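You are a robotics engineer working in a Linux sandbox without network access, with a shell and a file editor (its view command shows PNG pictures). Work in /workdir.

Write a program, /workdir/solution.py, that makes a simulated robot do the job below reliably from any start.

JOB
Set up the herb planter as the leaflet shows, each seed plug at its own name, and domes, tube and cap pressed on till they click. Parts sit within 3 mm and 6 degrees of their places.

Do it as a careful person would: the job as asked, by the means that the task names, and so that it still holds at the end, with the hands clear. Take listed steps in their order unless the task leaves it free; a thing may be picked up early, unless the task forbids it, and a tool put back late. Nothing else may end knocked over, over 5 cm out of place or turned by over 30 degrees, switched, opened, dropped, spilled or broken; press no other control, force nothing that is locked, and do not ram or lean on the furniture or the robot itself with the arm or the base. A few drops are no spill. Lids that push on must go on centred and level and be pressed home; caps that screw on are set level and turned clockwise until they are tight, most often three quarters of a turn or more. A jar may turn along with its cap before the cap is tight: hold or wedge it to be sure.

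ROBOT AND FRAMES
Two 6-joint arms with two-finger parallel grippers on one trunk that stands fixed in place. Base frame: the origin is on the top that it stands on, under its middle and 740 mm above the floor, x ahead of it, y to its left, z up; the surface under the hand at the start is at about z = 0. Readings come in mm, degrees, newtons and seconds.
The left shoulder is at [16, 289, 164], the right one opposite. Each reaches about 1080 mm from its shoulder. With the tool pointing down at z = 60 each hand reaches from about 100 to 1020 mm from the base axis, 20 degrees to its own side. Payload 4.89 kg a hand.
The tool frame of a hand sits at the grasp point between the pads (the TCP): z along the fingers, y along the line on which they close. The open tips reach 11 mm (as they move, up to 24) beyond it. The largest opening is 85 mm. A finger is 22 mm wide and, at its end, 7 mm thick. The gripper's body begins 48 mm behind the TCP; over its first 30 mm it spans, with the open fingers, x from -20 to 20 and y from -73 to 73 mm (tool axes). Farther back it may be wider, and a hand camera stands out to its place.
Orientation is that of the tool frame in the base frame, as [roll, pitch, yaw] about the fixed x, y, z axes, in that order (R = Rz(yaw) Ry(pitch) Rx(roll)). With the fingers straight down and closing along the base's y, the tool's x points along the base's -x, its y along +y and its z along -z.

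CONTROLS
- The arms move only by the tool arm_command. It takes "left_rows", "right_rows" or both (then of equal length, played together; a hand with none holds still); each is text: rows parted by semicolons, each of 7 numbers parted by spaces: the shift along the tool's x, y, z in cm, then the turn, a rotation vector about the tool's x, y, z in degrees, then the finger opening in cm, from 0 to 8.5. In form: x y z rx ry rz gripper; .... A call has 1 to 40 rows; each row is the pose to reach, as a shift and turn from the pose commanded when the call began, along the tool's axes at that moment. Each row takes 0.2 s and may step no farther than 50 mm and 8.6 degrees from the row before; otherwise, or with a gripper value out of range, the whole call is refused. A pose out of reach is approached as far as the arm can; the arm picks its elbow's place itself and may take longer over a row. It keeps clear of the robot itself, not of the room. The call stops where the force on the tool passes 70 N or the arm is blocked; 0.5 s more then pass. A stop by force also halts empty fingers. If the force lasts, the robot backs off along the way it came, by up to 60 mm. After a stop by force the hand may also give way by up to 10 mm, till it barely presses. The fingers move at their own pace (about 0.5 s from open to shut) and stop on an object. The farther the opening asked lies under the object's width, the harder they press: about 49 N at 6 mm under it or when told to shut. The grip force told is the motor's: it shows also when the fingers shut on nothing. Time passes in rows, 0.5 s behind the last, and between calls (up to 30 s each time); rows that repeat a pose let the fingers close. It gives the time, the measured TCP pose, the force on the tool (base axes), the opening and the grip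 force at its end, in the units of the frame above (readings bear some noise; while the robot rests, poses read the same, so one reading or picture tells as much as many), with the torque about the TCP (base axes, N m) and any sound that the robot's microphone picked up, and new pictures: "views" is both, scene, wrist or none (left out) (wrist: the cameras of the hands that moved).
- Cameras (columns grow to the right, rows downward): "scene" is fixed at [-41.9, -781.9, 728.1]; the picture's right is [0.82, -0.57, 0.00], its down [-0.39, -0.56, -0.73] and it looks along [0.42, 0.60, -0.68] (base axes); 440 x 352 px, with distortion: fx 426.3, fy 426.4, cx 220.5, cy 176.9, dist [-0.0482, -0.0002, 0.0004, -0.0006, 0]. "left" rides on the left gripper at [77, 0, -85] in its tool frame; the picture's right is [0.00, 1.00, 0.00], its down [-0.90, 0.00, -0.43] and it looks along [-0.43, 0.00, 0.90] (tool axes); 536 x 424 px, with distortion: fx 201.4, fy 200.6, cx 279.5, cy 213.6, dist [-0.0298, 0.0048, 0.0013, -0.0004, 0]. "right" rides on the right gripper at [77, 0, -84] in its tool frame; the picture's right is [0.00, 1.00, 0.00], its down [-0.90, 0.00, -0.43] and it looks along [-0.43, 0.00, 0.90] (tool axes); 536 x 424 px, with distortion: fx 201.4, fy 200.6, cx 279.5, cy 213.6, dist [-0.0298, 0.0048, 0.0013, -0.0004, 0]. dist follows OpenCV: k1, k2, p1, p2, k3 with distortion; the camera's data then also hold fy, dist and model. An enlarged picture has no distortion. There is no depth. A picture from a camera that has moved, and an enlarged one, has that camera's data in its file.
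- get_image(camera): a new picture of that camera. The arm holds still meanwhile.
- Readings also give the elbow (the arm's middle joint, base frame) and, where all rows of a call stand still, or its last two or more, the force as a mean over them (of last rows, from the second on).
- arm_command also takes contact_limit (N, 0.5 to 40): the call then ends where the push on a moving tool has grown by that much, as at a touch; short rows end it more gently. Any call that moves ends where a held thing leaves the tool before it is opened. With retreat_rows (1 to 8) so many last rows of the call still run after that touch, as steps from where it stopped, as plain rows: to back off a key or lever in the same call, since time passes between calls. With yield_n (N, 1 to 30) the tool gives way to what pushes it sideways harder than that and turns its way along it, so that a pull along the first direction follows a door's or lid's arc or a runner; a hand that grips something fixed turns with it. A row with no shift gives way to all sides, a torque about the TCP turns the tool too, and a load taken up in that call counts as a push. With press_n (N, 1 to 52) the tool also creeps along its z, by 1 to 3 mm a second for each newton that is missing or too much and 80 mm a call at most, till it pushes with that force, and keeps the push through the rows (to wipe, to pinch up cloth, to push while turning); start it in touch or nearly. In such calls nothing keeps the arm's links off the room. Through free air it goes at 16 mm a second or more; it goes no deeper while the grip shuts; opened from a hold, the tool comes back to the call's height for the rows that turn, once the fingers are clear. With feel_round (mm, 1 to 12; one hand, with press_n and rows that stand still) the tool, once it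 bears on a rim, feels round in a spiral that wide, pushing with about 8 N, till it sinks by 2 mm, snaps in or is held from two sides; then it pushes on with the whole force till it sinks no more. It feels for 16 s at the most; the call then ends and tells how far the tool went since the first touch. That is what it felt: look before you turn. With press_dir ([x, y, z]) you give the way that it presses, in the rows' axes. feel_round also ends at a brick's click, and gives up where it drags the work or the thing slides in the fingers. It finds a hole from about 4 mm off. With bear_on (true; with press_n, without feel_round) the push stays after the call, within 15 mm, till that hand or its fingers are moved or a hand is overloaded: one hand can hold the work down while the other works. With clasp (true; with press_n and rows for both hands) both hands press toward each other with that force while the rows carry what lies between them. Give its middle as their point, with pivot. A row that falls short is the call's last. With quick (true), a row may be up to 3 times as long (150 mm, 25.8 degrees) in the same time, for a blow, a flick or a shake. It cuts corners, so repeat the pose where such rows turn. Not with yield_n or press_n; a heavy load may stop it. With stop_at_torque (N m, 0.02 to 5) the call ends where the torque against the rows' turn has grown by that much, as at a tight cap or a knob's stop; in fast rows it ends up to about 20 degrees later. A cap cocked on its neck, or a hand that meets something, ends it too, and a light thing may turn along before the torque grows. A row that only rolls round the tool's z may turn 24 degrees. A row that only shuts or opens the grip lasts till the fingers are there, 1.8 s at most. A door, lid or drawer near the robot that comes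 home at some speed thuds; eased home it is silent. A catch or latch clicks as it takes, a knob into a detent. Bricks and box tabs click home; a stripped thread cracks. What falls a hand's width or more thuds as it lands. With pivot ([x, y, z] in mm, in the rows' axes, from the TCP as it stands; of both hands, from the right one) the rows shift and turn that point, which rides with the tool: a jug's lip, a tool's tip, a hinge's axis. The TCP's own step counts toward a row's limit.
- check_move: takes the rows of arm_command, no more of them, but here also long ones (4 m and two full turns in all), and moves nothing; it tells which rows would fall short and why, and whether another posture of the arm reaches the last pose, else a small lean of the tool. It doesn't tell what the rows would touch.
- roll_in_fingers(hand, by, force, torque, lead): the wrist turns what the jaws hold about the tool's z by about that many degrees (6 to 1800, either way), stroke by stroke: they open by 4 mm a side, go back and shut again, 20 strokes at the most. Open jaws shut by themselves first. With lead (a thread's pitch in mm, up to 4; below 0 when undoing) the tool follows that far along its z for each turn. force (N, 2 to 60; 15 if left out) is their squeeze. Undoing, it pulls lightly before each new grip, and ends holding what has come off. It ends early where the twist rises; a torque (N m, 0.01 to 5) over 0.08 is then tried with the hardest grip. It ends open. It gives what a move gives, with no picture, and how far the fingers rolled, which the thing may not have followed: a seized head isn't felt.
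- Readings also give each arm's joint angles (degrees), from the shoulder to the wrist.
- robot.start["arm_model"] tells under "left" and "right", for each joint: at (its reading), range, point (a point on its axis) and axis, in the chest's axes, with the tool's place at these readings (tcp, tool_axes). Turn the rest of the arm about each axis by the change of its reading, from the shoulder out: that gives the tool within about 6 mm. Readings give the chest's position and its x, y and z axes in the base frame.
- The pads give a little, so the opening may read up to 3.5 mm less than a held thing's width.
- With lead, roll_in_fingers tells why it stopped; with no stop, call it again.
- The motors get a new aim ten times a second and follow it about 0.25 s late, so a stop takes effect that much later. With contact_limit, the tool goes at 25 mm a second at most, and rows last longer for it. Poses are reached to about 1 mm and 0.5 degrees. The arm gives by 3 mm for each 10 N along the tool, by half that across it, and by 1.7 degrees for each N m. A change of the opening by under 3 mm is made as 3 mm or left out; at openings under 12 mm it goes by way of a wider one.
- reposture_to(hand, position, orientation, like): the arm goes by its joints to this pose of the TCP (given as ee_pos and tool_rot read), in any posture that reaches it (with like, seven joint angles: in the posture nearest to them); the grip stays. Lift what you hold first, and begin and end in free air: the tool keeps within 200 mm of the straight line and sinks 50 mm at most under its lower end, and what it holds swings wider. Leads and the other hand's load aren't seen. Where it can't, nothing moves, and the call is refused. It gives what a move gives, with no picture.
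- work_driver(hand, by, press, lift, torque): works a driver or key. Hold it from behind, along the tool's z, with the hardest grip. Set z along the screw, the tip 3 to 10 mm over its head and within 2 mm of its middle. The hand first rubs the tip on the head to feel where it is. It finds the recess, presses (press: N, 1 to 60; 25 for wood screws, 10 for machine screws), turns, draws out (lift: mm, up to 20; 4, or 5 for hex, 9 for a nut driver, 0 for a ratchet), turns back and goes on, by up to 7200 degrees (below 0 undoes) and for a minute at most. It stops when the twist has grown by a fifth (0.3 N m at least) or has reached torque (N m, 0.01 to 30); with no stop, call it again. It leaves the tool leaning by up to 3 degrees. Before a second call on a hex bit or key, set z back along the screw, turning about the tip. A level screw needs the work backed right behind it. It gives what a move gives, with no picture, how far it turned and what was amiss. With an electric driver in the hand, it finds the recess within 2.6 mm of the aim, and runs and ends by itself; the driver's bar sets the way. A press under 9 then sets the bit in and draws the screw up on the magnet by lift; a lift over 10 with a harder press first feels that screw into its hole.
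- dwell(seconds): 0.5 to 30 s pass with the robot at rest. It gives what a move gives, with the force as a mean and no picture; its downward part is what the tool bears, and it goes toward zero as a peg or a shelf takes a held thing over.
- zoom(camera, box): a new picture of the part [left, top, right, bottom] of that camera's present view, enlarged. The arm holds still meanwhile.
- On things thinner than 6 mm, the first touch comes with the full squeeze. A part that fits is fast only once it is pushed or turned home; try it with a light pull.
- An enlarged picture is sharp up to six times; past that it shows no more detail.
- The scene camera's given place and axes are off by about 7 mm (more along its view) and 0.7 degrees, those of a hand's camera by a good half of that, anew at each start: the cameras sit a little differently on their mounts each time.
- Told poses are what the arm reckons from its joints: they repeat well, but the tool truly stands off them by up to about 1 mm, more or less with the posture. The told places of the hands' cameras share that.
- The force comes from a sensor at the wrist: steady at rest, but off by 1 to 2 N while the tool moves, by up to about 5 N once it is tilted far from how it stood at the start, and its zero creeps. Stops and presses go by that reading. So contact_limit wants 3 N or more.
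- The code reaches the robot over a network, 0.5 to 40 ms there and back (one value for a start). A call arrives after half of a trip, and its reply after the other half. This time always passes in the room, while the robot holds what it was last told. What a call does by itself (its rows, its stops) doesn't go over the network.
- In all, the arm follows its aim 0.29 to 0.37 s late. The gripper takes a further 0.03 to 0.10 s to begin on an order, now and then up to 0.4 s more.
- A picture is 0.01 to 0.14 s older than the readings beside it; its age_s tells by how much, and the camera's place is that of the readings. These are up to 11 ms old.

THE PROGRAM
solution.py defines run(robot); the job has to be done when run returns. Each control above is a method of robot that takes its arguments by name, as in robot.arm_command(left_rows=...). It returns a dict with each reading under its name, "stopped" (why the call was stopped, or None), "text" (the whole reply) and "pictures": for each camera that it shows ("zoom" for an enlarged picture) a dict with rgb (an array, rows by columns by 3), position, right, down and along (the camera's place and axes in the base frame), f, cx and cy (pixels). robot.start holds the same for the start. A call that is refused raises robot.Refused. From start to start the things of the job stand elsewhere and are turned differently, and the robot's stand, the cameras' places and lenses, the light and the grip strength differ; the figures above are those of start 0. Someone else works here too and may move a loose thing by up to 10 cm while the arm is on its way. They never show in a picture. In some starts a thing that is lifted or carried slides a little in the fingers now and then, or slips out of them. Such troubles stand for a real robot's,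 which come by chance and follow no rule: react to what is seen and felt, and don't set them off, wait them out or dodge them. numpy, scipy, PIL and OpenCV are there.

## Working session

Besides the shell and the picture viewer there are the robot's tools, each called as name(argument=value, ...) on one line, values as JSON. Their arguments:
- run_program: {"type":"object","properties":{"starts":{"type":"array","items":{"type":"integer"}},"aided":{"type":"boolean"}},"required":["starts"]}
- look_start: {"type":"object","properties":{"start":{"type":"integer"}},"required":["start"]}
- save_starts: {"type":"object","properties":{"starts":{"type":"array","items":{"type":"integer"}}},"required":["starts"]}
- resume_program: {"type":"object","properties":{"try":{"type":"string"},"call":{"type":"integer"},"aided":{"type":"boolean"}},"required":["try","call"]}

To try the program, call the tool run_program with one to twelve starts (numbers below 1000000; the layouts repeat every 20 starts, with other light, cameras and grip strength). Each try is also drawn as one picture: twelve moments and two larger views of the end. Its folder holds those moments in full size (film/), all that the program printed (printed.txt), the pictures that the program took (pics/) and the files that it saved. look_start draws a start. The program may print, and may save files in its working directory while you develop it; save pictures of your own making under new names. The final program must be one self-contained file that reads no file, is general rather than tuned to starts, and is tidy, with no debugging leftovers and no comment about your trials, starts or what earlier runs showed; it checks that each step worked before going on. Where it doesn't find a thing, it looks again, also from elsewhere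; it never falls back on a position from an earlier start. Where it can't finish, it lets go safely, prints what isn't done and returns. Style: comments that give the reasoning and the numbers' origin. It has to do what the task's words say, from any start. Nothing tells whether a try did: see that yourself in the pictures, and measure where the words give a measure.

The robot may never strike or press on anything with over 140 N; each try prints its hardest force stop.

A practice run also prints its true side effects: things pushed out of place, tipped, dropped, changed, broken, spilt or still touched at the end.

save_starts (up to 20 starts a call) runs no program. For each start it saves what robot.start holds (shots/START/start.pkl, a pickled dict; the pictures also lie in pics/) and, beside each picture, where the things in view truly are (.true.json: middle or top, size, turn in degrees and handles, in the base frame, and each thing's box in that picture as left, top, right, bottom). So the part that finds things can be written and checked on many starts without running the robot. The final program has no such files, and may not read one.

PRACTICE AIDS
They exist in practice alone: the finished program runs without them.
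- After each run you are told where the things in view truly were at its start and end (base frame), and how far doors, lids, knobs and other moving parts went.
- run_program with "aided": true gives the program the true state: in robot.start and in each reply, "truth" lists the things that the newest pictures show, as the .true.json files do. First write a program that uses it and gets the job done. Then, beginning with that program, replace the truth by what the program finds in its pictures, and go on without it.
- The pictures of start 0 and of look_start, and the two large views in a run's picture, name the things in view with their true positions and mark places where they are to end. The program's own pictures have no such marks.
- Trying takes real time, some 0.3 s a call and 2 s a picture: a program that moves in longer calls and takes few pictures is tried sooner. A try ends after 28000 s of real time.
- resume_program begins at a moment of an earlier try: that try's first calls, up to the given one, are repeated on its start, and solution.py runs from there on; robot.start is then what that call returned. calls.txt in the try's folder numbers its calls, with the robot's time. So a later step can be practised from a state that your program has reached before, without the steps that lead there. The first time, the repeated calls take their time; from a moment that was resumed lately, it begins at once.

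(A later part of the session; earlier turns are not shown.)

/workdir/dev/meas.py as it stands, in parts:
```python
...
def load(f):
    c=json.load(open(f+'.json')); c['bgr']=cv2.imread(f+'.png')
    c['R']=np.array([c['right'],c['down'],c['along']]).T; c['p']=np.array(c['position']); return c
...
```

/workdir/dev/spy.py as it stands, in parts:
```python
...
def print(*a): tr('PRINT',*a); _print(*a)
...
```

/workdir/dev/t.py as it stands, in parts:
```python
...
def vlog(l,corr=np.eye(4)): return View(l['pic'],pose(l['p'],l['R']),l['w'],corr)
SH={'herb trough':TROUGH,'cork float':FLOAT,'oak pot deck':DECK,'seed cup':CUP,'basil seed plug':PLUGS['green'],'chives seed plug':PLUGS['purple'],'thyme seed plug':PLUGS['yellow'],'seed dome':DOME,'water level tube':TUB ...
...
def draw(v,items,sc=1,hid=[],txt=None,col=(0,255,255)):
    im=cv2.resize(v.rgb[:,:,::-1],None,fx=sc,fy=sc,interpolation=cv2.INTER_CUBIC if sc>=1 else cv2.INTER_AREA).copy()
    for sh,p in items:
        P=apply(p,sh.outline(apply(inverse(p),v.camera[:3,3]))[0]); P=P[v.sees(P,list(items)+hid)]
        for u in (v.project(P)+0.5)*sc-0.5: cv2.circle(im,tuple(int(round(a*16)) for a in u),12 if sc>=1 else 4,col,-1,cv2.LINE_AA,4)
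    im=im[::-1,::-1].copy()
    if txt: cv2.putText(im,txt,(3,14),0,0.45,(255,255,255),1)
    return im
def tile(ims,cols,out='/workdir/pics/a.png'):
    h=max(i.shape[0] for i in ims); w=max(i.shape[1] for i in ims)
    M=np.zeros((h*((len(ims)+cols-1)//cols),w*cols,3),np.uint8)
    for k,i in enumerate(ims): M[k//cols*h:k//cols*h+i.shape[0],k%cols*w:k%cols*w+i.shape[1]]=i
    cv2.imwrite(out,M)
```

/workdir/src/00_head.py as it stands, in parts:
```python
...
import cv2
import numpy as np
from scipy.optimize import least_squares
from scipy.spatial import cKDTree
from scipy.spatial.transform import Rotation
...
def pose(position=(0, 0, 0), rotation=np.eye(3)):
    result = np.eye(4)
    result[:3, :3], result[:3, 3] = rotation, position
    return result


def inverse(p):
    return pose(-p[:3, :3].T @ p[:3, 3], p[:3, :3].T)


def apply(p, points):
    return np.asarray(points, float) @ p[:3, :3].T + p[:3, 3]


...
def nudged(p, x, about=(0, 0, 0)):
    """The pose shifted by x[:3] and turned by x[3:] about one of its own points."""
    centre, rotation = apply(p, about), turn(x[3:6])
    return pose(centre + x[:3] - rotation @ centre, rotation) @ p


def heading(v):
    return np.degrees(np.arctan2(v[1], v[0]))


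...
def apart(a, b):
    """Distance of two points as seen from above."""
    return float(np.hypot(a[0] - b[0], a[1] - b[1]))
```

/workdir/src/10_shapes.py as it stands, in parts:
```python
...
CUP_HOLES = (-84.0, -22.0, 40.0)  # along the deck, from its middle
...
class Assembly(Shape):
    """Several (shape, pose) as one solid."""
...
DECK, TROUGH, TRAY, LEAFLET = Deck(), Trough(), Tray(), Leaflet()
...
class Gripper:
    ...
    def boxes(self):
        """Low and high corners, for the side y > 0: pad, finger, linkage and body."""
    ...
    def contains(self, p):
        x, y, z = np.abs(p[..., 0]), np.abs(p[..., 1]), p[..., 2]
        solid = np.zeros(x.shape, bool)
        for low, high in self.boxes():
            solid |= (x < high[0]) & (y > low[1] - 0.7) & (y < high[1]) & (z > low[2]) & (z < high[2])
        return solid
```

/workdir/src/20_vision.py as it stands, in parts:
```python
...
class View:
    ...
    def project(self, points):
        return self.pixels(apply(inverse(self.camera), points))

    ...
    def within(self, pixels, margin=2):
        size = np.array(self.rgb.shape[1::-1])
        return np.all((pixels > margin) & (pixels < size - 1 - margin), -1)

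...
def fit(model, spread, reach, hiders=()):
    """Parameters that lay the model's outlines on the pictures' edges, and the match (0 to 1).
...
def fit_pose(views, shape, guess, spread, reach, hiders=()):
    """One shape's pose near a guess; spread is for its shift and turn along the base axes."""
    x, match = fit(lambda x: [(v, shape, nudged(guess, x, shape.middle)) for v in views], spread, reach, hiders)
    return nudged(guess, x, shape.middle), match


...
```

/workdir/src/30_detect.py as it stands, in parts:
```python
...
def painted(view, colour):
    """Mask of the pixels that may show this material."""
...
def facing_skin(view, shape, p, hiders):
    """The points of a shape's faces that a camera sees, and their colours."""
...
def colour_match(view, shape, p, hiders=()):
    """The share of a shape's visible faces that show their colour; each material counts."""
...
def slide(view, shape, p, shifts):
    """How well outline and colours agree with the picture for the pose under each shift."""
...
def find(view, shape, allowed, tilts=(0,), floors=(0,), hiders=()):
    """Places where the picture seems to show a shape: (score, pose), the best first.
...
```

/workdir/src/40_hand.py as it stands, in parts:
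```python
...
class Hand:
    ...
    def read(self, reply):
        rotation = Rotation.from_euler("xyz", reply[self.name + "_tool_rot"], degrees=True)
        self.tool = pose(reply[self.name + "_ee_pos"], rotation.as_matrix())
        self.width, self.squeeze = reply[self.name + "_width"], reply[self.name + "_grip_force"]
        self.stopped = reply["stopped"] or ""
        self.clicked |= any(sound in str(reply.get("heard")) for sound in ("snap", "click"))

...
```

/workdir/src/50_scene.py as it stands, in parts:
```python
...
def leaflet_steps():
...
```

View /workdir/pics/a.png

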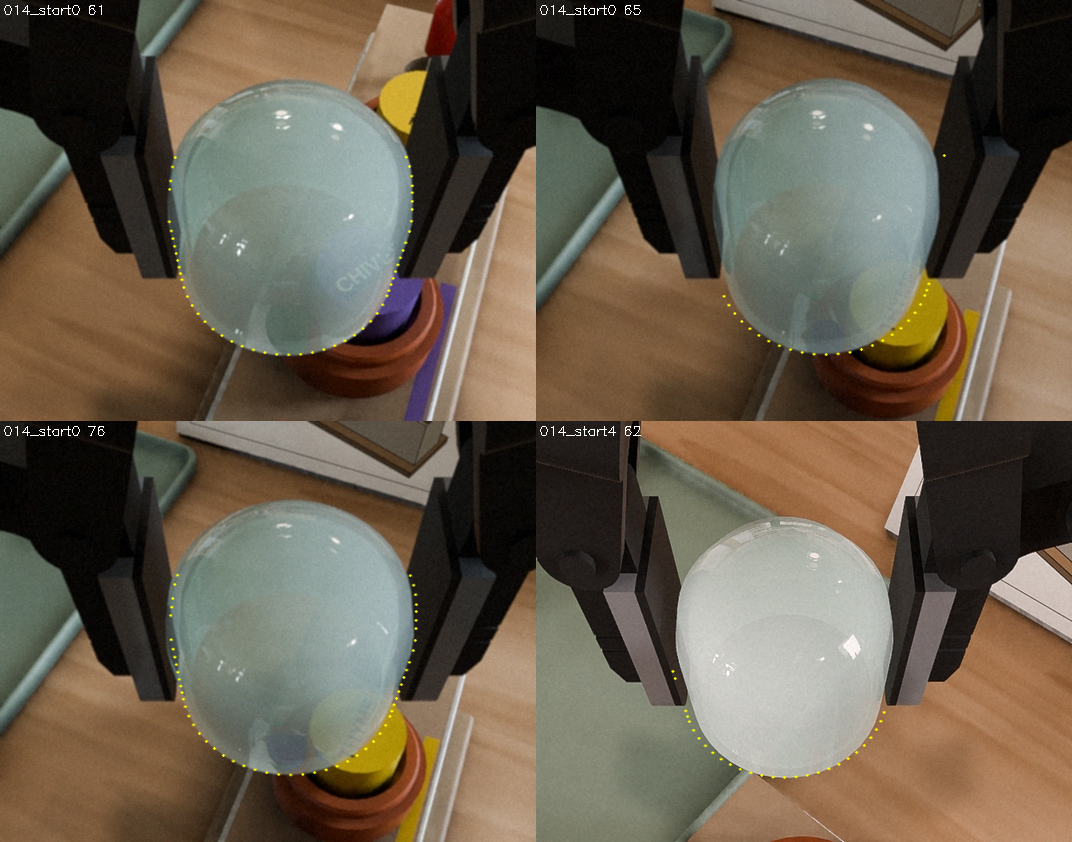

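```bash
cd /workdir && grep -h "pick/grip" runs/014_start7/trace.txt runs/014_start4/trace.txt | grep -v "w 85" | awk '{s=""; for(i=3;i<=4;i++) s=s" "$i; for(i=1;i<=NF;i++) if($i=="w") print s,$(i+1),$(i+2)}' | sort | tr '\n' ';'; cat > dev/e2.py <<'E'
exec(open('/workdir/dev/t.py').read())
L=pickle.load(open(f'/workdir/runs/014_start0/log.pkl','rb'))
ims=[]
for k in (66,67,68,69,70,71):
    l=L[k]; v=vlog(l,l['corr']); st=leaflet_steps()
    for s,x in zip(st[5:8],CUP_HOLES): s.seat[0,3]=x
    P=Assembly([(TROUGH,np.eye(4))]+[(s.shape,s.seat) for s,d in zip(st,l['done']) if d])
    p,m=fit_pose([v],P,l['trough'],[2,2,0,0,0,.7],7)
    pts,cols=facing_skin(v,P,p,[]); px=v.project(pts).round().astype(int); ok=v.within(px)
    print(k,round(m,2),round(colour_match(v,P,p),2),'slide',slide(v,P,p,np.zeros((1,3))),{str(c):(int((cols==c).sum()),round(float(painted(v,c)[px[ok&(cols==c),1],px[ok&(cols==c),0]].mean()),2)) for c in np.unique(cols)})
    t=time.time(); r=find(v,P,lambda p:(p[:,0]>70)&(p[:,0]<500)); print('   ',time.time()-t,[(round(a,2),b[:3,3],round(heading(b[:3,0]))) for a,b in r[:3]], l['trough'][:3,3])
    ims.append(draw(v,[(P,p)],1))
tile(ims,3)
E
python dev/e2.py
```

```text
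 cap pick/grip 30.8 40.8; cap pick/grip 30.9 48.4; cup 1 45.6 33.7; cup 1 45.6 40.3; cup 2 45.6 34.3; cup 2 45.6 40.2; cup 3 45.1 39.8; cup 3 46.8 37.9; deck pick/grip 56.0 41.4; deck pick/grip 56.1 48.6; dome 1 43.3 13.0; dome 1 44.4 17.9; dome 1 47.6 40.2; dome 2 43.3 12.8; dome 2 43.6 16.7; dome 3 44.3 17.1; dome 3 44.4 19.0; dome 3 84.8 0.0; float pick/grip 12.0 40.8; float pick/grip 12.0 48.8; green plug 26.8 18.9; green plug 26.9 18.1; purple plug 26.8 19.3; purple plug 26.9 17.8; tube pick/grip 22.9 47.3; tube pick/grip 23.6 40.3; yellow plug 26.8 19.4; yellow plug 26.9 18.2;66 0.34 0.69 slide [0.43] {'clay': (85, 0.34), 'glass': (67, 1.0), 'purple': (15, 0.0), 'red': (10, 1.0), 'white': (52, 0.6), 'wood': (152, 0.85), 'yellow': (15, 1.0)}
    9.717595100402832 [(0.27, array([ 320.13, -152.03,   -1.08]), 5), (0.27, array([ 320.14, -152.02,   -1.09]), 5)] [ 320.06 -151.2     0.  ]
67 0.34 0.66 slide [0.34] {'clay': (89, 0.34), 'glass': (67, 1.0), 'purple': (15, 0.0), 'red': (10, 0.9), 'white': (28, 0.39), 'wood': (141, 0.84), 'yellow': (15, 1.0)}
    9.749352931976318 [(0.24, array([ 319.99, -151.53,   -0.95]), 5)] [ 320.06 -151.2     0.  ]
68 0.32 0.64 slide [0.36] {'clay': (103, 0.43), 'glass': (81, nan), 'purple': (22, 0.0), 'red': (8, 1.0), 'white': (24, 1.0), 'wood': (117, 0.76), 'yellow': (15, 1.0)}
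    9.729702472686768 [(np.float64(0.19), array([ 320.22, -151.52,   -1.95]), 6), (np.float64(0.19), array([ 320.23, -151.55,   -1.89]), 6), (np.float64(0.19), array([ 320.22, -151.53,   -1.98]), 6)] [ 320.06 -151.2     0.  ]
69 0.41 0.72 slide [0.36] {'clay': (129, 0.67), 'glass': (81, nan), 'purple': (29, 0.0), 'red': (12, 0.92), 'white': (92, 0.78), 'wood': (106, 0.88), 'yellow': (28, 0.86)}
    9.478308916091919 [(np.float64(0.25), array([ 319.92, -152.83,   -2.67]), 5), (np.float64(0.25), array([ 319.92, -152.83,   -2.68]), 5)] [ 320.06 -151.2     0.  ]
70 0.41 0.69 slide [0.4] {'clay': (91, 0.32), 'glass': (67, 1.0), 'purple': (15, 0.0), 'red': (11, 0.91), 'white': (29, 0.9), 'wood': (140, 0.76), 'yellow': (15, 1.0)}
    14.89316725730896 [(0.29, array([ 320.48, -151.74,    0.01]), 6), (0.28, array([ 320.48, -151.74,   -0.02]), 6), (0.13, array([ 380.2 , -147.61,    7.79]), 5)] [ 320.06 -151.2     0.  ]
71 0.4 0.65 slide [0.39] {'clay': (125, 0.43), 'glass': (83, 1.0), 'purple': (28, 0.0), 'red': (12, 0.5), 'white': (90, 0.81), 'wood': (106, 0.73), 'yellow': (28, 0.71)}
    12.84332823753357 [(0.26, array([ 319.8 , -150.51,   -0.47]), 6), (0.15, array([ 319.67, -145.72,    0.79]), 8)] [ 320.06 -151.2     0.  ]/workdir/dev/e2.py:10: RuntimeWarning: Mean of empty slice.
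  print(k,round(m,2),round(colour_match(v,P,p),2),'slide',slide(v,P,p,np.zeros((1,3))),{str(c):(int((cols==c).sum()),round(float(painted(v,c)[px[ok&(cols==c),1],px[ok&(cols==c),0]].mean()),2)) for c in np.unique(cols)})
numpy/_core/_methods.py:144: RuntimeWarning: invalid value encountered in scalar divide
  ret = ret.dtype.type(ret / rcount)
```

View /workdir/pics/a.png

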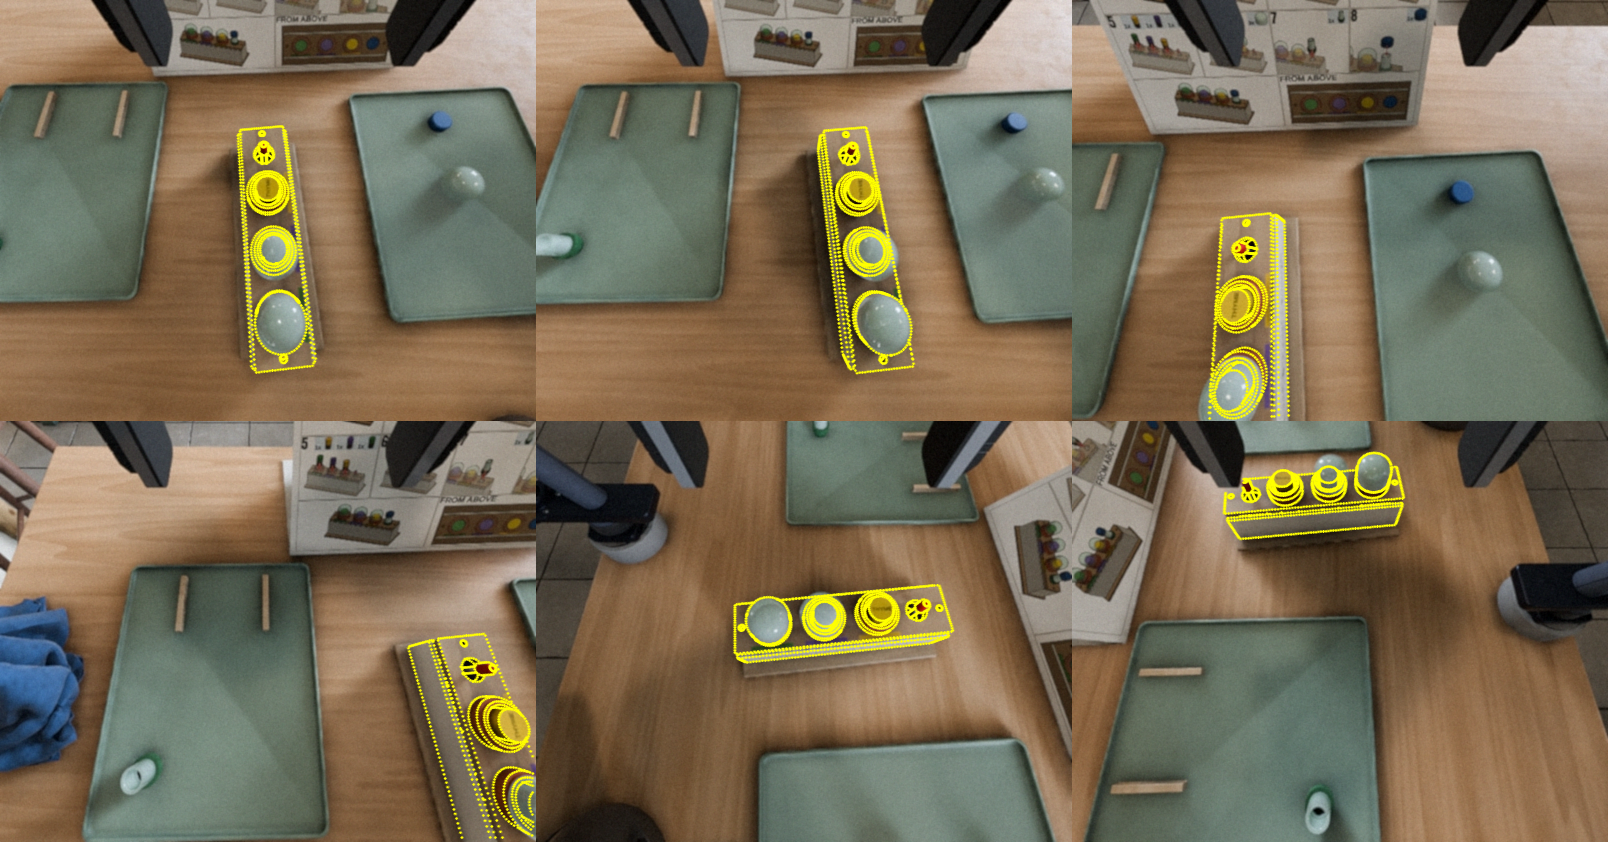

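```bash
cd /workdir && python - <<'E'
import re
def sub(f,a,b,c=1):
    s=open(f).read(); assert a in s,(f,a); open(f,'w').write(s.replace(a,b,c))
sub('src/00_head.py','''def inverse(p):
    return pose(-p[:3, :3].T @ p[:3, 3], p[:3, :3].T)


''','')
sub('src/00_head.py','import numpy as np\n','import numpy as np\nfrom numpy.linalg import inv as inverse\n')
sub('src/10_shapes.py','''        for low, high in self.boxes():
            solid |= (x < high[0]) & (y > low[1] - 0.7) & (y < high[1]) & (z > low[2]) & (z < high[2])
        return solid
''','''        for low, high in self.boxes():
            solid |= (x < high[0]) & (y > low[1] - 0.7) & (y < high[1]) & (z > low[2]) & (z < high[2])
        return solid & (y > np.interp(z, (-56, self.tip - 46), (-1, self.half - 0.7)))  # the links slant inward
''')
E
cat > dev/e3.py <<'E'
exec(open('/workdir/dev/t.py').read())
ims=[]; st={s.name:s for s in leaflet_steps()}
for run in sys.argv[1:]:
    L=pickle.load(open(f'/workdir/runs/{run}/log.pkl','rb'))
    for k,l in enumerate(L):
        if 'measure_held' not in l['tag']: continue
        s=st[l['tag'].split(' place')[0]]; shape=s.shape
        v=vlog(l,l['corr']); tool=pose(l['p'],l['R']); held=l['held']
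        T=[t for t in l['truth'] if SH.get(t['name']) is shape and apart(t['centre'],l['p'])<40]
        if not T: continue
        tc=apply(inverse(tool),T[0]['centre']); out=''
        for sq in (1,min(1,l['w']/s.width)):
            S=np.diag([1,sq,1,1]); fits=[]
            for size, doubt in ((0.4, 0.0), (3, 0.04), (8, 0.1)):
                turning = 0.7 if shape is DECK else 0.2
                x, match = fit(lambda x: [(v, shape, tool @S@ nudged(held, x, shape.middle))],[size, 0.4, size, turning, size, turning], 2.5 * size + 1)
                fits.append((match-doubt,nudged(held,x,shape.middle),size,x))
            m,h,size,x=max(fits,key=lambda f:f[0]); out+=f' | {m:.2f} {size} {(apply(h,shape.middle)-tc).round(1)} {x[4]:.1f} free:{fits[1][3][[0,2,4]].round(1)}'
        print(run[9:],s.name,l['w'],'prior',(apply(held,shape.middle)-tc).round(1),T[0]['tilt'],out if sq<0.985 else out[out.rfind('|'):])
        if len(ims)<12 and s.name[-1] not in '3': ims.append(draw(v,[(shape,tool@S@h)],0.7,txt=f'{run} {k}'))
tile(ims,4)
E
python dev/e3.py 014_start4 014_start0
```

```text
4 float 12.0 prior [ 0.7 -0.2 -2.4] 0 | 0.48 3 [ 0.3 -0.   0.6] 0.2 free:[-0.4  3.   0.2]
4 deck 56.0 prior [ 0.3 -0.5  0.4] 0 | 0.55 0.4 [ 0.1 -0.3  0.7] -0.0 free:[-0.2  0.3 -0. ]
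4 cup 1 45.2 prior [-0.1 -0.7  6.3] 1  | 0.73 3 [-0.6 -0.4  0.1] -0.0 free:[-0.5 -6.2 -0. ] | 0.61 3 [ 1.2 -0.3 -1.6] 0.5 free:[ 1.3 -8.   0.5]
4 cup 2 45.6 prior [-0.1 -0.9  2.3] 0  | 0.77 0.4 [-0.6 -0.8  0.4] 0.6 free:[-0.3 -2.2  0.6] | 0.65 3 [ 0.9 -0.7 -1.2] 1.0 free:[ 1.  -3.5  1. ]
4 cup 3 46.8 prior [-0.1  0.6 -0.2] 0 | 0.71 0.4 [0.2 0.4 0.3] 0.1 free:[0.2 0.6 0.2]
4 green plug 26.8 prior [ 0.2 -0.1  0.1] 0 | 0.82 0.4 [ 0.2 -0.2 -0. ] 0.1 free:[ 0.2 -0.3  0. ]
4 purple plug 26.8 prior [-0.6  0.4 -1.3] 0 | 0.81 0.4 [ 0.   0.2 -0.9] -0.1 free:[ 0.6  0.4 -0. ]
4 yellow plug 26.8 prior [ 0.1  0.1 -0.4] 1 | 0.78 0.4 [ 0.3  0.1 -0.2] -0.2 free:[ 0.3  0.2 -0.3]
4 dome 1 44.4 prior [-0.2  0.5 -0.1] 0  | 0.36 8 [1.3 0.3 0.5] -10.8 free:[-1.4  2.6 -1.1] | 0.78 0.4 [-0.4  0.1  0.3] -0.1 free:[-0.4  0.7 -0.4]
4 dome 1 47.6 prior [-0.1  0.  -0.2] 8 | 0.65 8 [0.4 0.1 0.1] -7.2 free:[-0.5  0.6 -1.9]
4 dome 2 43.6 prior [-0.4  0.2 -0.1] 0  | 0.22 3 [-1.3  0.1  1.1] 0.0 free:[-0.9  1.2  0. ] | 0.71 0.4 [-0.3  0.2 -0.3] -0.0 free:[ 0.6 -0.6 -1.3]
4 dome 3 44.4 prior [ 0.3  0.2 -0.1] 0  | 0.31 3 [-0.7  0.4  2.2] -2.0 free:[-1.   2.3 -2. ] | 0.65 0.4 [0.1 0.1 0. ] -0.0 free:[-0.3  0.3 -0.1]
4 tube 23.6 prior [-0.1 -0.6 -0.1] 0  | 0.71 0.4 [-0.  -0.5  0.3] -0.2 free:[-0.4  1.1  0. ] | 0.72 0.4 [ 0.1 -0.6  0.2] -0.2 free:[ 0.1  0.4 -0.2]
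4 cap 30.8 prior [-0.3  0.5  0.4] 0 | 0.81 0.4 [-0.5  0.4  0.4] 0.1 free:[-0.2  0.   0.3]
0 float 11.9 prior [-1.1  0.3  1. ] 1 | 0.62 0.4 [-1.1  0.5  0.9] -0.0 free:[ 0.9 -1.5 -0.5]
0 deck 56.1 prior [-0.3 -0.9 -1.7] 1 | 0.67 0.4 [-0.1 -0.9  0.9] 0.6 free:[0.2 2.6 0.5]
0 cup 1 45.6 prior [-0.4 -0.5  0.8] 0  | 0.74 0.4 [-0.6 -0.4  0.7] 0.2 free:[-0.2 -0.1  0.3] | 0.59 3 [ 0.5 -0.5 -0.6] 0.4 free:[ 0.9 -1.4  0.4]
0 cup 2 45.6 prior [-0.8 -0.6  0.5] 0  | 0.76 0.4 [-0.8 -0.5  0.5] 0.2 free:[ 0.  -0.1  0.2] | 0.60 3 [ 0.3 -0.5 -0.9] 0.4 free:[ 1.2 -1.4  0.4]
0 cup 3 46.9 prior [-0.7 -0.2  1.1] 0 | 0.76 0.4 [-0.9 -0.   0.5] 0.1 free:[-0.  -0.8  0.1]
0 green plug 26.9 prior [-0.6  0.6  0.3] 1 | 0.51 0.4 [-0.7  0.5  0.1] -0.1 free:[ 0.4 -1.  -0.5]
0 purple plug 26.9 prior [ 0.7 -0.4 -0.6] 0 | 0.64 0.4 [ 0.9  0.2 -0.3] -0.2 free:[ 0.   0.6 -0.3]
0 yellow plug 26.5 prior [ 0.8  0.3 -2.9] 0  | 0.73 3 [ 0.2  0.5 -0.4] 0.2 free:[-0.7  2.5  0.2] | 0.72 0.4 [ 1.3  0.5 -2.3] -0.2 free:[-0.1  1.7  0. ]
0 dome 1 47.3 prior [-0.4  1.   0.2] 0 | 0.78 0.4 [-0.2  1.1  0. ] 0.0 free:[ 0.4 -0.4 -0.4]
0 dome 2 43.9 prior [ 0.8  0.6 -0. ] 0  | 0.34 3 [-0.5  0.9  2.4] -2.5 free:[-1.3  2.4 -2.5] | 0.72 0.4 [0.4 1.  0.4] -0.1 free:[-0.7  0.8 -0.2]
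0 dome 2 47.6 prior [-1.7  0.1  0.1] 7 | 0.66 3 [-1.5  0.6  0.1] -2.5 free:[ 0.1 -0.  -2.5]
```

View /workdir/pics/a.png

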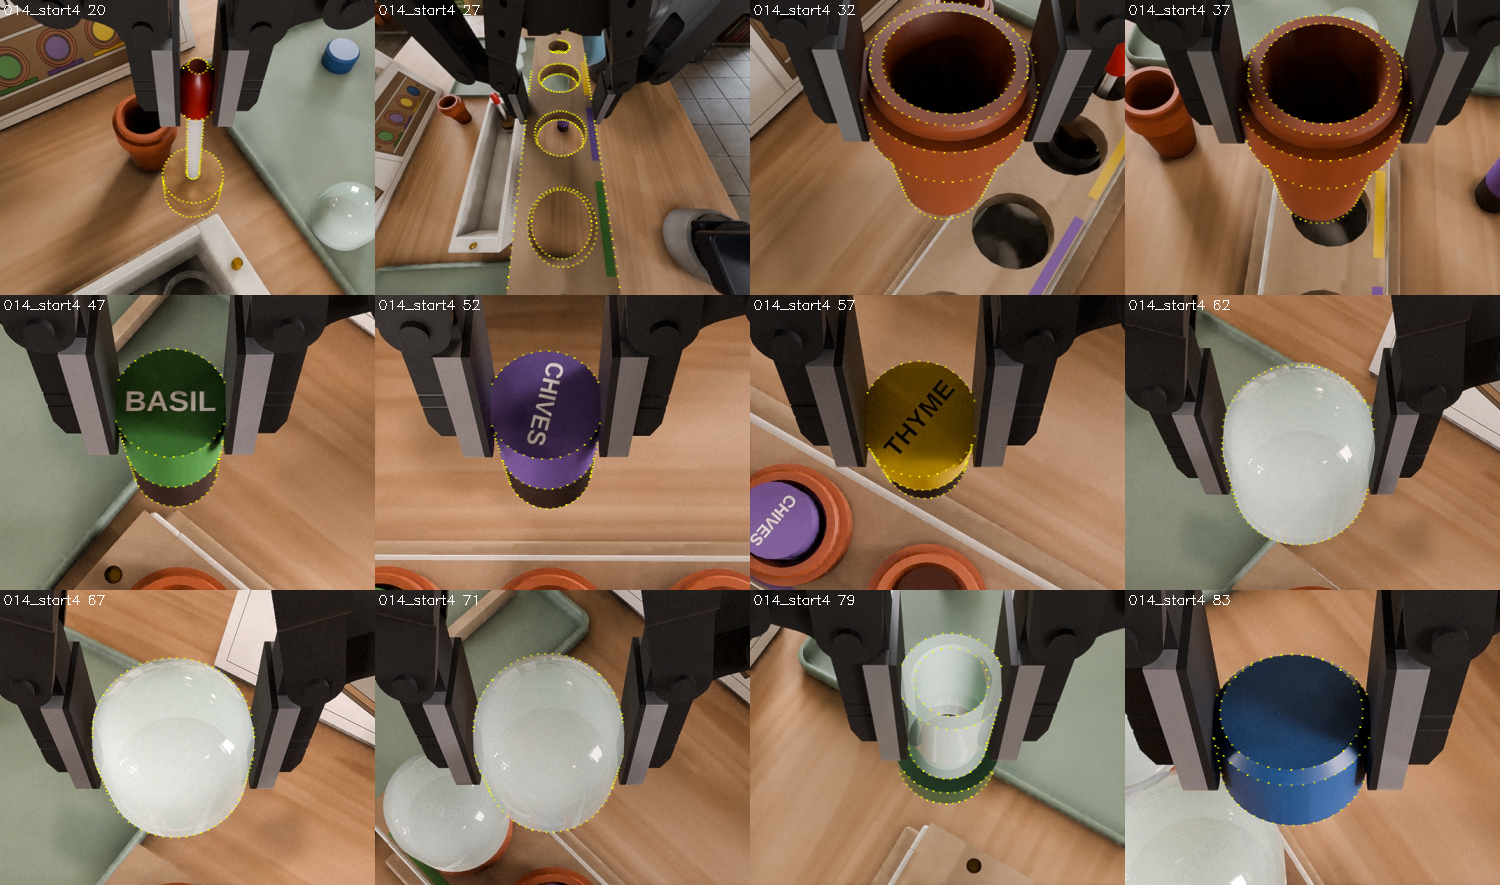

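```bash
cd /workdir && for r in 4 0 7; do echo $r; grep -B3 "     part" runs/014_start$r/trace.txt | grep -v "^--" | cut -c1-90 | awk '{printf "%s ", $0; if($1=="part") print ""}' | sed 's/  */ /g; s/pick.measure.fit_pose//g; s/pick.measure.look//' ; done; grep "planter \|calib " runs/014_start4/trace.txt
```

```text
4
43 float  PIC 18 fit  [1. 0.5 0.7 0. 0. 0. ] 0.56 fit  [ 0.2 -0. 0. 0. 0. 0. ] 0.55 part [253.3 77.5 4.7] 0.0 
68 deck  PIC 24 fit  [-0.6 -0.2 0.5 -0.1 -0.1 0.1] 0.7 fit  [-0.1 0. 0. 0. 0. 0. ] 0.77 part [445. 164.4 15.7] 0.36 
72 deck  PIC 25 fit  [ 0.1 -0. -0.1 0.1 -0. 0. ] 0.72 fit  [-0. 0. 0. 0. 0. 0.] 0.75 part [445. 164.5 15.6] 0.34 
95 cup 1  PIC 30 fit  [0.9 0.4 0.3 0. 0. 0. ] 0.65 fit  [0.1 0. 0. 0. 0. 0. ] 0.75 part [340.3 163.8 4.3] 0.0 
118 cup 2  PIC 35 fit  [1.2 0.5 0.2 0. 0. 0. ] 0.62 fit  [0.1 0. 0. 0. 0. 0. ] 0.75 part [337.1 245.7 4.2] 0.0 
142 cup 3  PIC 40 fit  [0.6 0.7 0.6 0. 0. 0. ] 0.63 fit  [0.1 0.1 0. 0. 0. 0. ] 0.71 part [ 456.8 -249. 0.6] 0.0 
165 green plug  PIC 45 fit  [0. 0.1 0.5 0. 0. 0. ] 0.8 fit  [ 0. -0. 0. 0. 0. 0.] 0.87 part [ 260.3 -532.1 4.5] 0.0 
187 purple plug  PIC 50 fit  [0.2 0.1 0.8 0. 0. 0. ] 0.73 fit  [0. 0. 0. 0. 0. 0.] 0.75 part [ 217. -223.7 0.8] 0.0 
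209 yellow plug  PIC 55 fit  [0.4 0.4 0.9 0. 0. 0. ] 0.84 fit  [0.1 0.1 0. 0. 0. 0. ] 0.86 part [ 260.5 -451.9 4.9] 0.0 
231 dome 1  PIC 60 fit  [0.5 0.1 0.4 0. 0. 0. ] 0.8 fit  [ 0. -0. 0. 0. 0. 0.] 0.85 part [ 355.5 -532.6 4.4] 0.0 
262 dome 1  PIC 64 fit  [-0.4 0. 5.9 0. 0. 0. ] 0.57 fit  [0. 0. 0. 0. 0. 0.] 0.48 part [330.4 -44.6 99.4] 0.0 
266 dome 1  PIC 65 fit  [-0. -0. 0. 0. 0. 0.] 0.54 fit  [0. 0. 0. 0. 0. 0.] 0.44 part [330.4 -44.6 99.4] 0.0 
296 dome 2  PIC 69 fit  [0.4 0.3 0.3 0. 0. 0. ] 0.73 fit  [0. 0. 0. 0. 0. 0.] 0.8 part [ 329.3 -349.4 4.3] 0.0 
327 dome 3  PIC 73 fit  [0.2 0.1 0.2 0. 0. 0. ] 0.72 fit  [0. 0. 0. 0. 0. 0.] 0.78 part [ 355.9 -452.7 4.2] 0.0 
359 tube  PIC 77 fit  [1.2 0.7 0.9 0. 0. 0. ] 0.58 fit  [0.1 0. 0. 0. 0. 0. ] 0.74 part [247.8 227.1 4.9] 0.0 
392 cap  PIC 81 fit  [-0.2 0.9 -0.2 0. 0. 0. ] 0.75 fit  [0. 0. 0. 0. 0. 0.] 0.8 part [ 455.7 -453.1 3.8] 0.0 
0
43 float  PIC 18 fit  [ 0.4 0.2 -1.1 0. 0. 0. ] 0.69 fit  [0.1 0. 0. 0. 0. 0. ] 0.68 part [310.2 71.2 2.9] 0.0 
63 deck  PIC 23 fit  [-0.9 0.3 1.1 -0.6 8.3 -0.1] 0.73 fit  [0. 0. 0. 0. 0. 0.] 0.76 part [503.6 154.9 15.4] 0.28 
67 deck  PIC 24 fit  [-0.1 -0. -0. 0. 0.2 -0. ] 0.74 fit  [-0.1 0. 0. 0. 0. 0. ] 0.76 part [503.4 154.9 15.4] 0.07 
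90 cup 1  PIC 29 fit  [ 0.2 0. -0.3 0. 0. 0. ] 0.76 fit  [0. 0. 0. 0. 0. 0.] 0.82 part [398.5 156.1 3.7] 0.0 
113 cup 2  PIC 34 fit  [ 0.3 0.4 -0.1 0. 0. 0. ] 0.77 fit  [0. 0. 0. 0. 0. 0.] 0.85 part [397.4 238.1 3.9] 0.0 
136 cup 3  PIC 39 fit  [ 0.3 0.4 -0.6 0. 0. 0. ] 0.78 fit  [0. 0. 0. 0. 0. 0.] 0.81 part [433.4 -31.8 -0.6] 0.0 
160 green plug  PIC 44 fit  [ 0.2 0.5 -0.4 0. 0. 0. ] 0.77 fit  [-0. 0. 0. 0. 0. 0.] 0.83 part [ 297.7 -507.4 3.6] 0.0 
182 purple plug  PIC 49 fit  [0.3 0.2 0.3 0. 0. 0. ] 0.69 fit  [0. 0. 0. 0. 0. 0.] 0.79 part [ 255.1 -340.6 4.3] 0.0 
204 yellow plug  PIC 54 fit  [-0.1 0.3 -0.1 0. 0. 0. ] 0.86 fit  [-0. 0. 0. 0. 0. 0.] 0.86 part [ 293.1 -427.6 3.9] 0.0 
226 dome 1  PIC 59 fit  [1. 1.2 0.2 0. 0. 0. ] 0.41 fit  [0. 0. 0. 0. 0. 0.] 0.48 part [ 383.8 -342.8 4.2] 0.0 
256 dome 2  PIC 63 fit  [0.6 0.4 0.4 0. 0. 0. ] 0.51 fit  [0. 0. 0. 0. 0. 0.] 0.57 part [ 392.4 -502. 4.4] 0.0 
300 dome 2  PIC 73 fit  [ 0.5 8.1 12.1 0. 0. 0. ] 0.53 fit  [ 0.1 -0. 0. 0. 0. 0. ] 0.54 part [ 294.9 -154.2 98.7] 0.0 
304 dome 2  PIC 74 fit  [ 0. 0.1 -0.1 0. 0. 0. ] 0.54 fit  [0.1 0.1 0. 0. 0. 0. ] 0.6 part [ 295. -154. 98.6] 0.0 
7
43 float  PIC 18 fit  [ 0.2 0.4 -1. 0. 0. 0. ] 0.63 fit  [0. 0.1 0. 0. 0. 0. ] 0.63 part [215.6 135.6 3. ] 0.0 
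63 deck  PIC 23 fit  [-0.9 -0.8 1.4 -0.2 0.3 -0.1] 0.65 fit  [-0. 0. 0. 0. 0. 0.] 0.69 part [407.8 220.6 15.5] 0.26 
67 deck  PIC 24 fit  [ 0.2 0.1 -0.2 -0.1 -0.2 -0.1] 0.63 fit  [0.2 0.1 0. 0. 0. 0. ] 0.68 part [408.3 220.7 15.4] 0.37 
90 cup 1  PIC 29 fit  [0.3 0.2 0.1 0. 0. 0. ] 0.68 fit  [0. 0. 0. 0. 0. 0.] 0.75 part [303.3 221.1 4.1] 0.0 
113 cup 2  PIC 34 fit  [ 0.1 -0.1 -0.2 0. 0. 0. ] 0.69 fit  [ 0. -0. 0. 0. 0. 0.] 0.74 part [301.4 303.1 3.8] 0.0 
136 cup 3  PIC 39 fit  [ 0.1 0.3 -0.2 0. 0. 0. ] 0.67 fit  [0. 0. 0. 0. 0. 0.] 0.67 part [418.5 -78.2 -0.2] 0.0 
160 green plug  PIC 44 fit  [0.1 0.2 0.1 0. 0. 0. ] 0.74 fit  [0. 0.1 0. 0. 0. 0. ] 0.92 part [ 204.3 -465.5 4.1] 0.0 
182 purple plug  PIC 49 fit  [-0. -0. -0.1 0. 0. 0. ] 0.76 fit  [-0. -0. 0. 0. 0. 0.] 0.88 part [ 197.5 -272. 3.9] 0.0 
204 yellow plug  PIC 54 fit  [-0. 0.3 0.1 0. 0. 0. ] 0.76 fit  [-0. 0.2 0. 0. 0. 0. ] 0.96 part [ 203.9 -385.7 4.1] 0.0 
226 dome 1  PIC 59 fit  [0.7 0.7 0.1 0. 0. 0. ] 0.65 fit  [-0. -0. 0. 0. 0. 0.] 0.84 part [ 298.9 -305.6 4.1] 0.0 
255 dome 2  PIC 63 fit  [ 0.2 -0.1 -0.1 0. 0. 0. ] 0.73 fit  [-0. -0. 0. 0. 0. 0.] 0.85 part [ 298.8 -465.6 3.9] 0.0 
286 dome 3  PIC 67 fit  [-0.6 -1.1 -0. 0. 0. 0. ] 0.51 fit  [-0. -0. 0. 0. 0. 0.] 0.83 part [ 298.9 -385.7 4. ] 0.0 
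318 tube  PIC 71 fit  [-0.2 0. -0.5 0. 0. 0. ] 0.62 fit  [-0. 0. 0. 0. 0. 0.] 0.71 part [211.6 285.9 3.5] 0.0 
348 cap  PIC 75 fit  [-0.5 1.1 -0. 0. 0. 0. ] 0.75 fit  [0. 0.1 0. 0. 0. 0. ] 0.8 part [ 398.8 -385.8 4. ] 0.0 
     planter 2.65 [ 338.1 -122.7    0. ] -89.67 leaflet [ 548.  -132.3   -3.2] trays []
     calib [-4.  -0.9 -6.6] [0.2 0.1 0.1] [ 334.1 -127.5   -0. ] -89.8
     planter 2.18 [ 335.6 -132.     0. ] -89.65 leaflet [ 548.  -132.3   -3.2] trays [array([ 353.9, -451.9])]
     calib [3.2 0.4 4.8] [ 0.7 -0.1 -0. ] [ 333.2 -127.1   -0. ] -89.7
PRINT The planter is set up.
```

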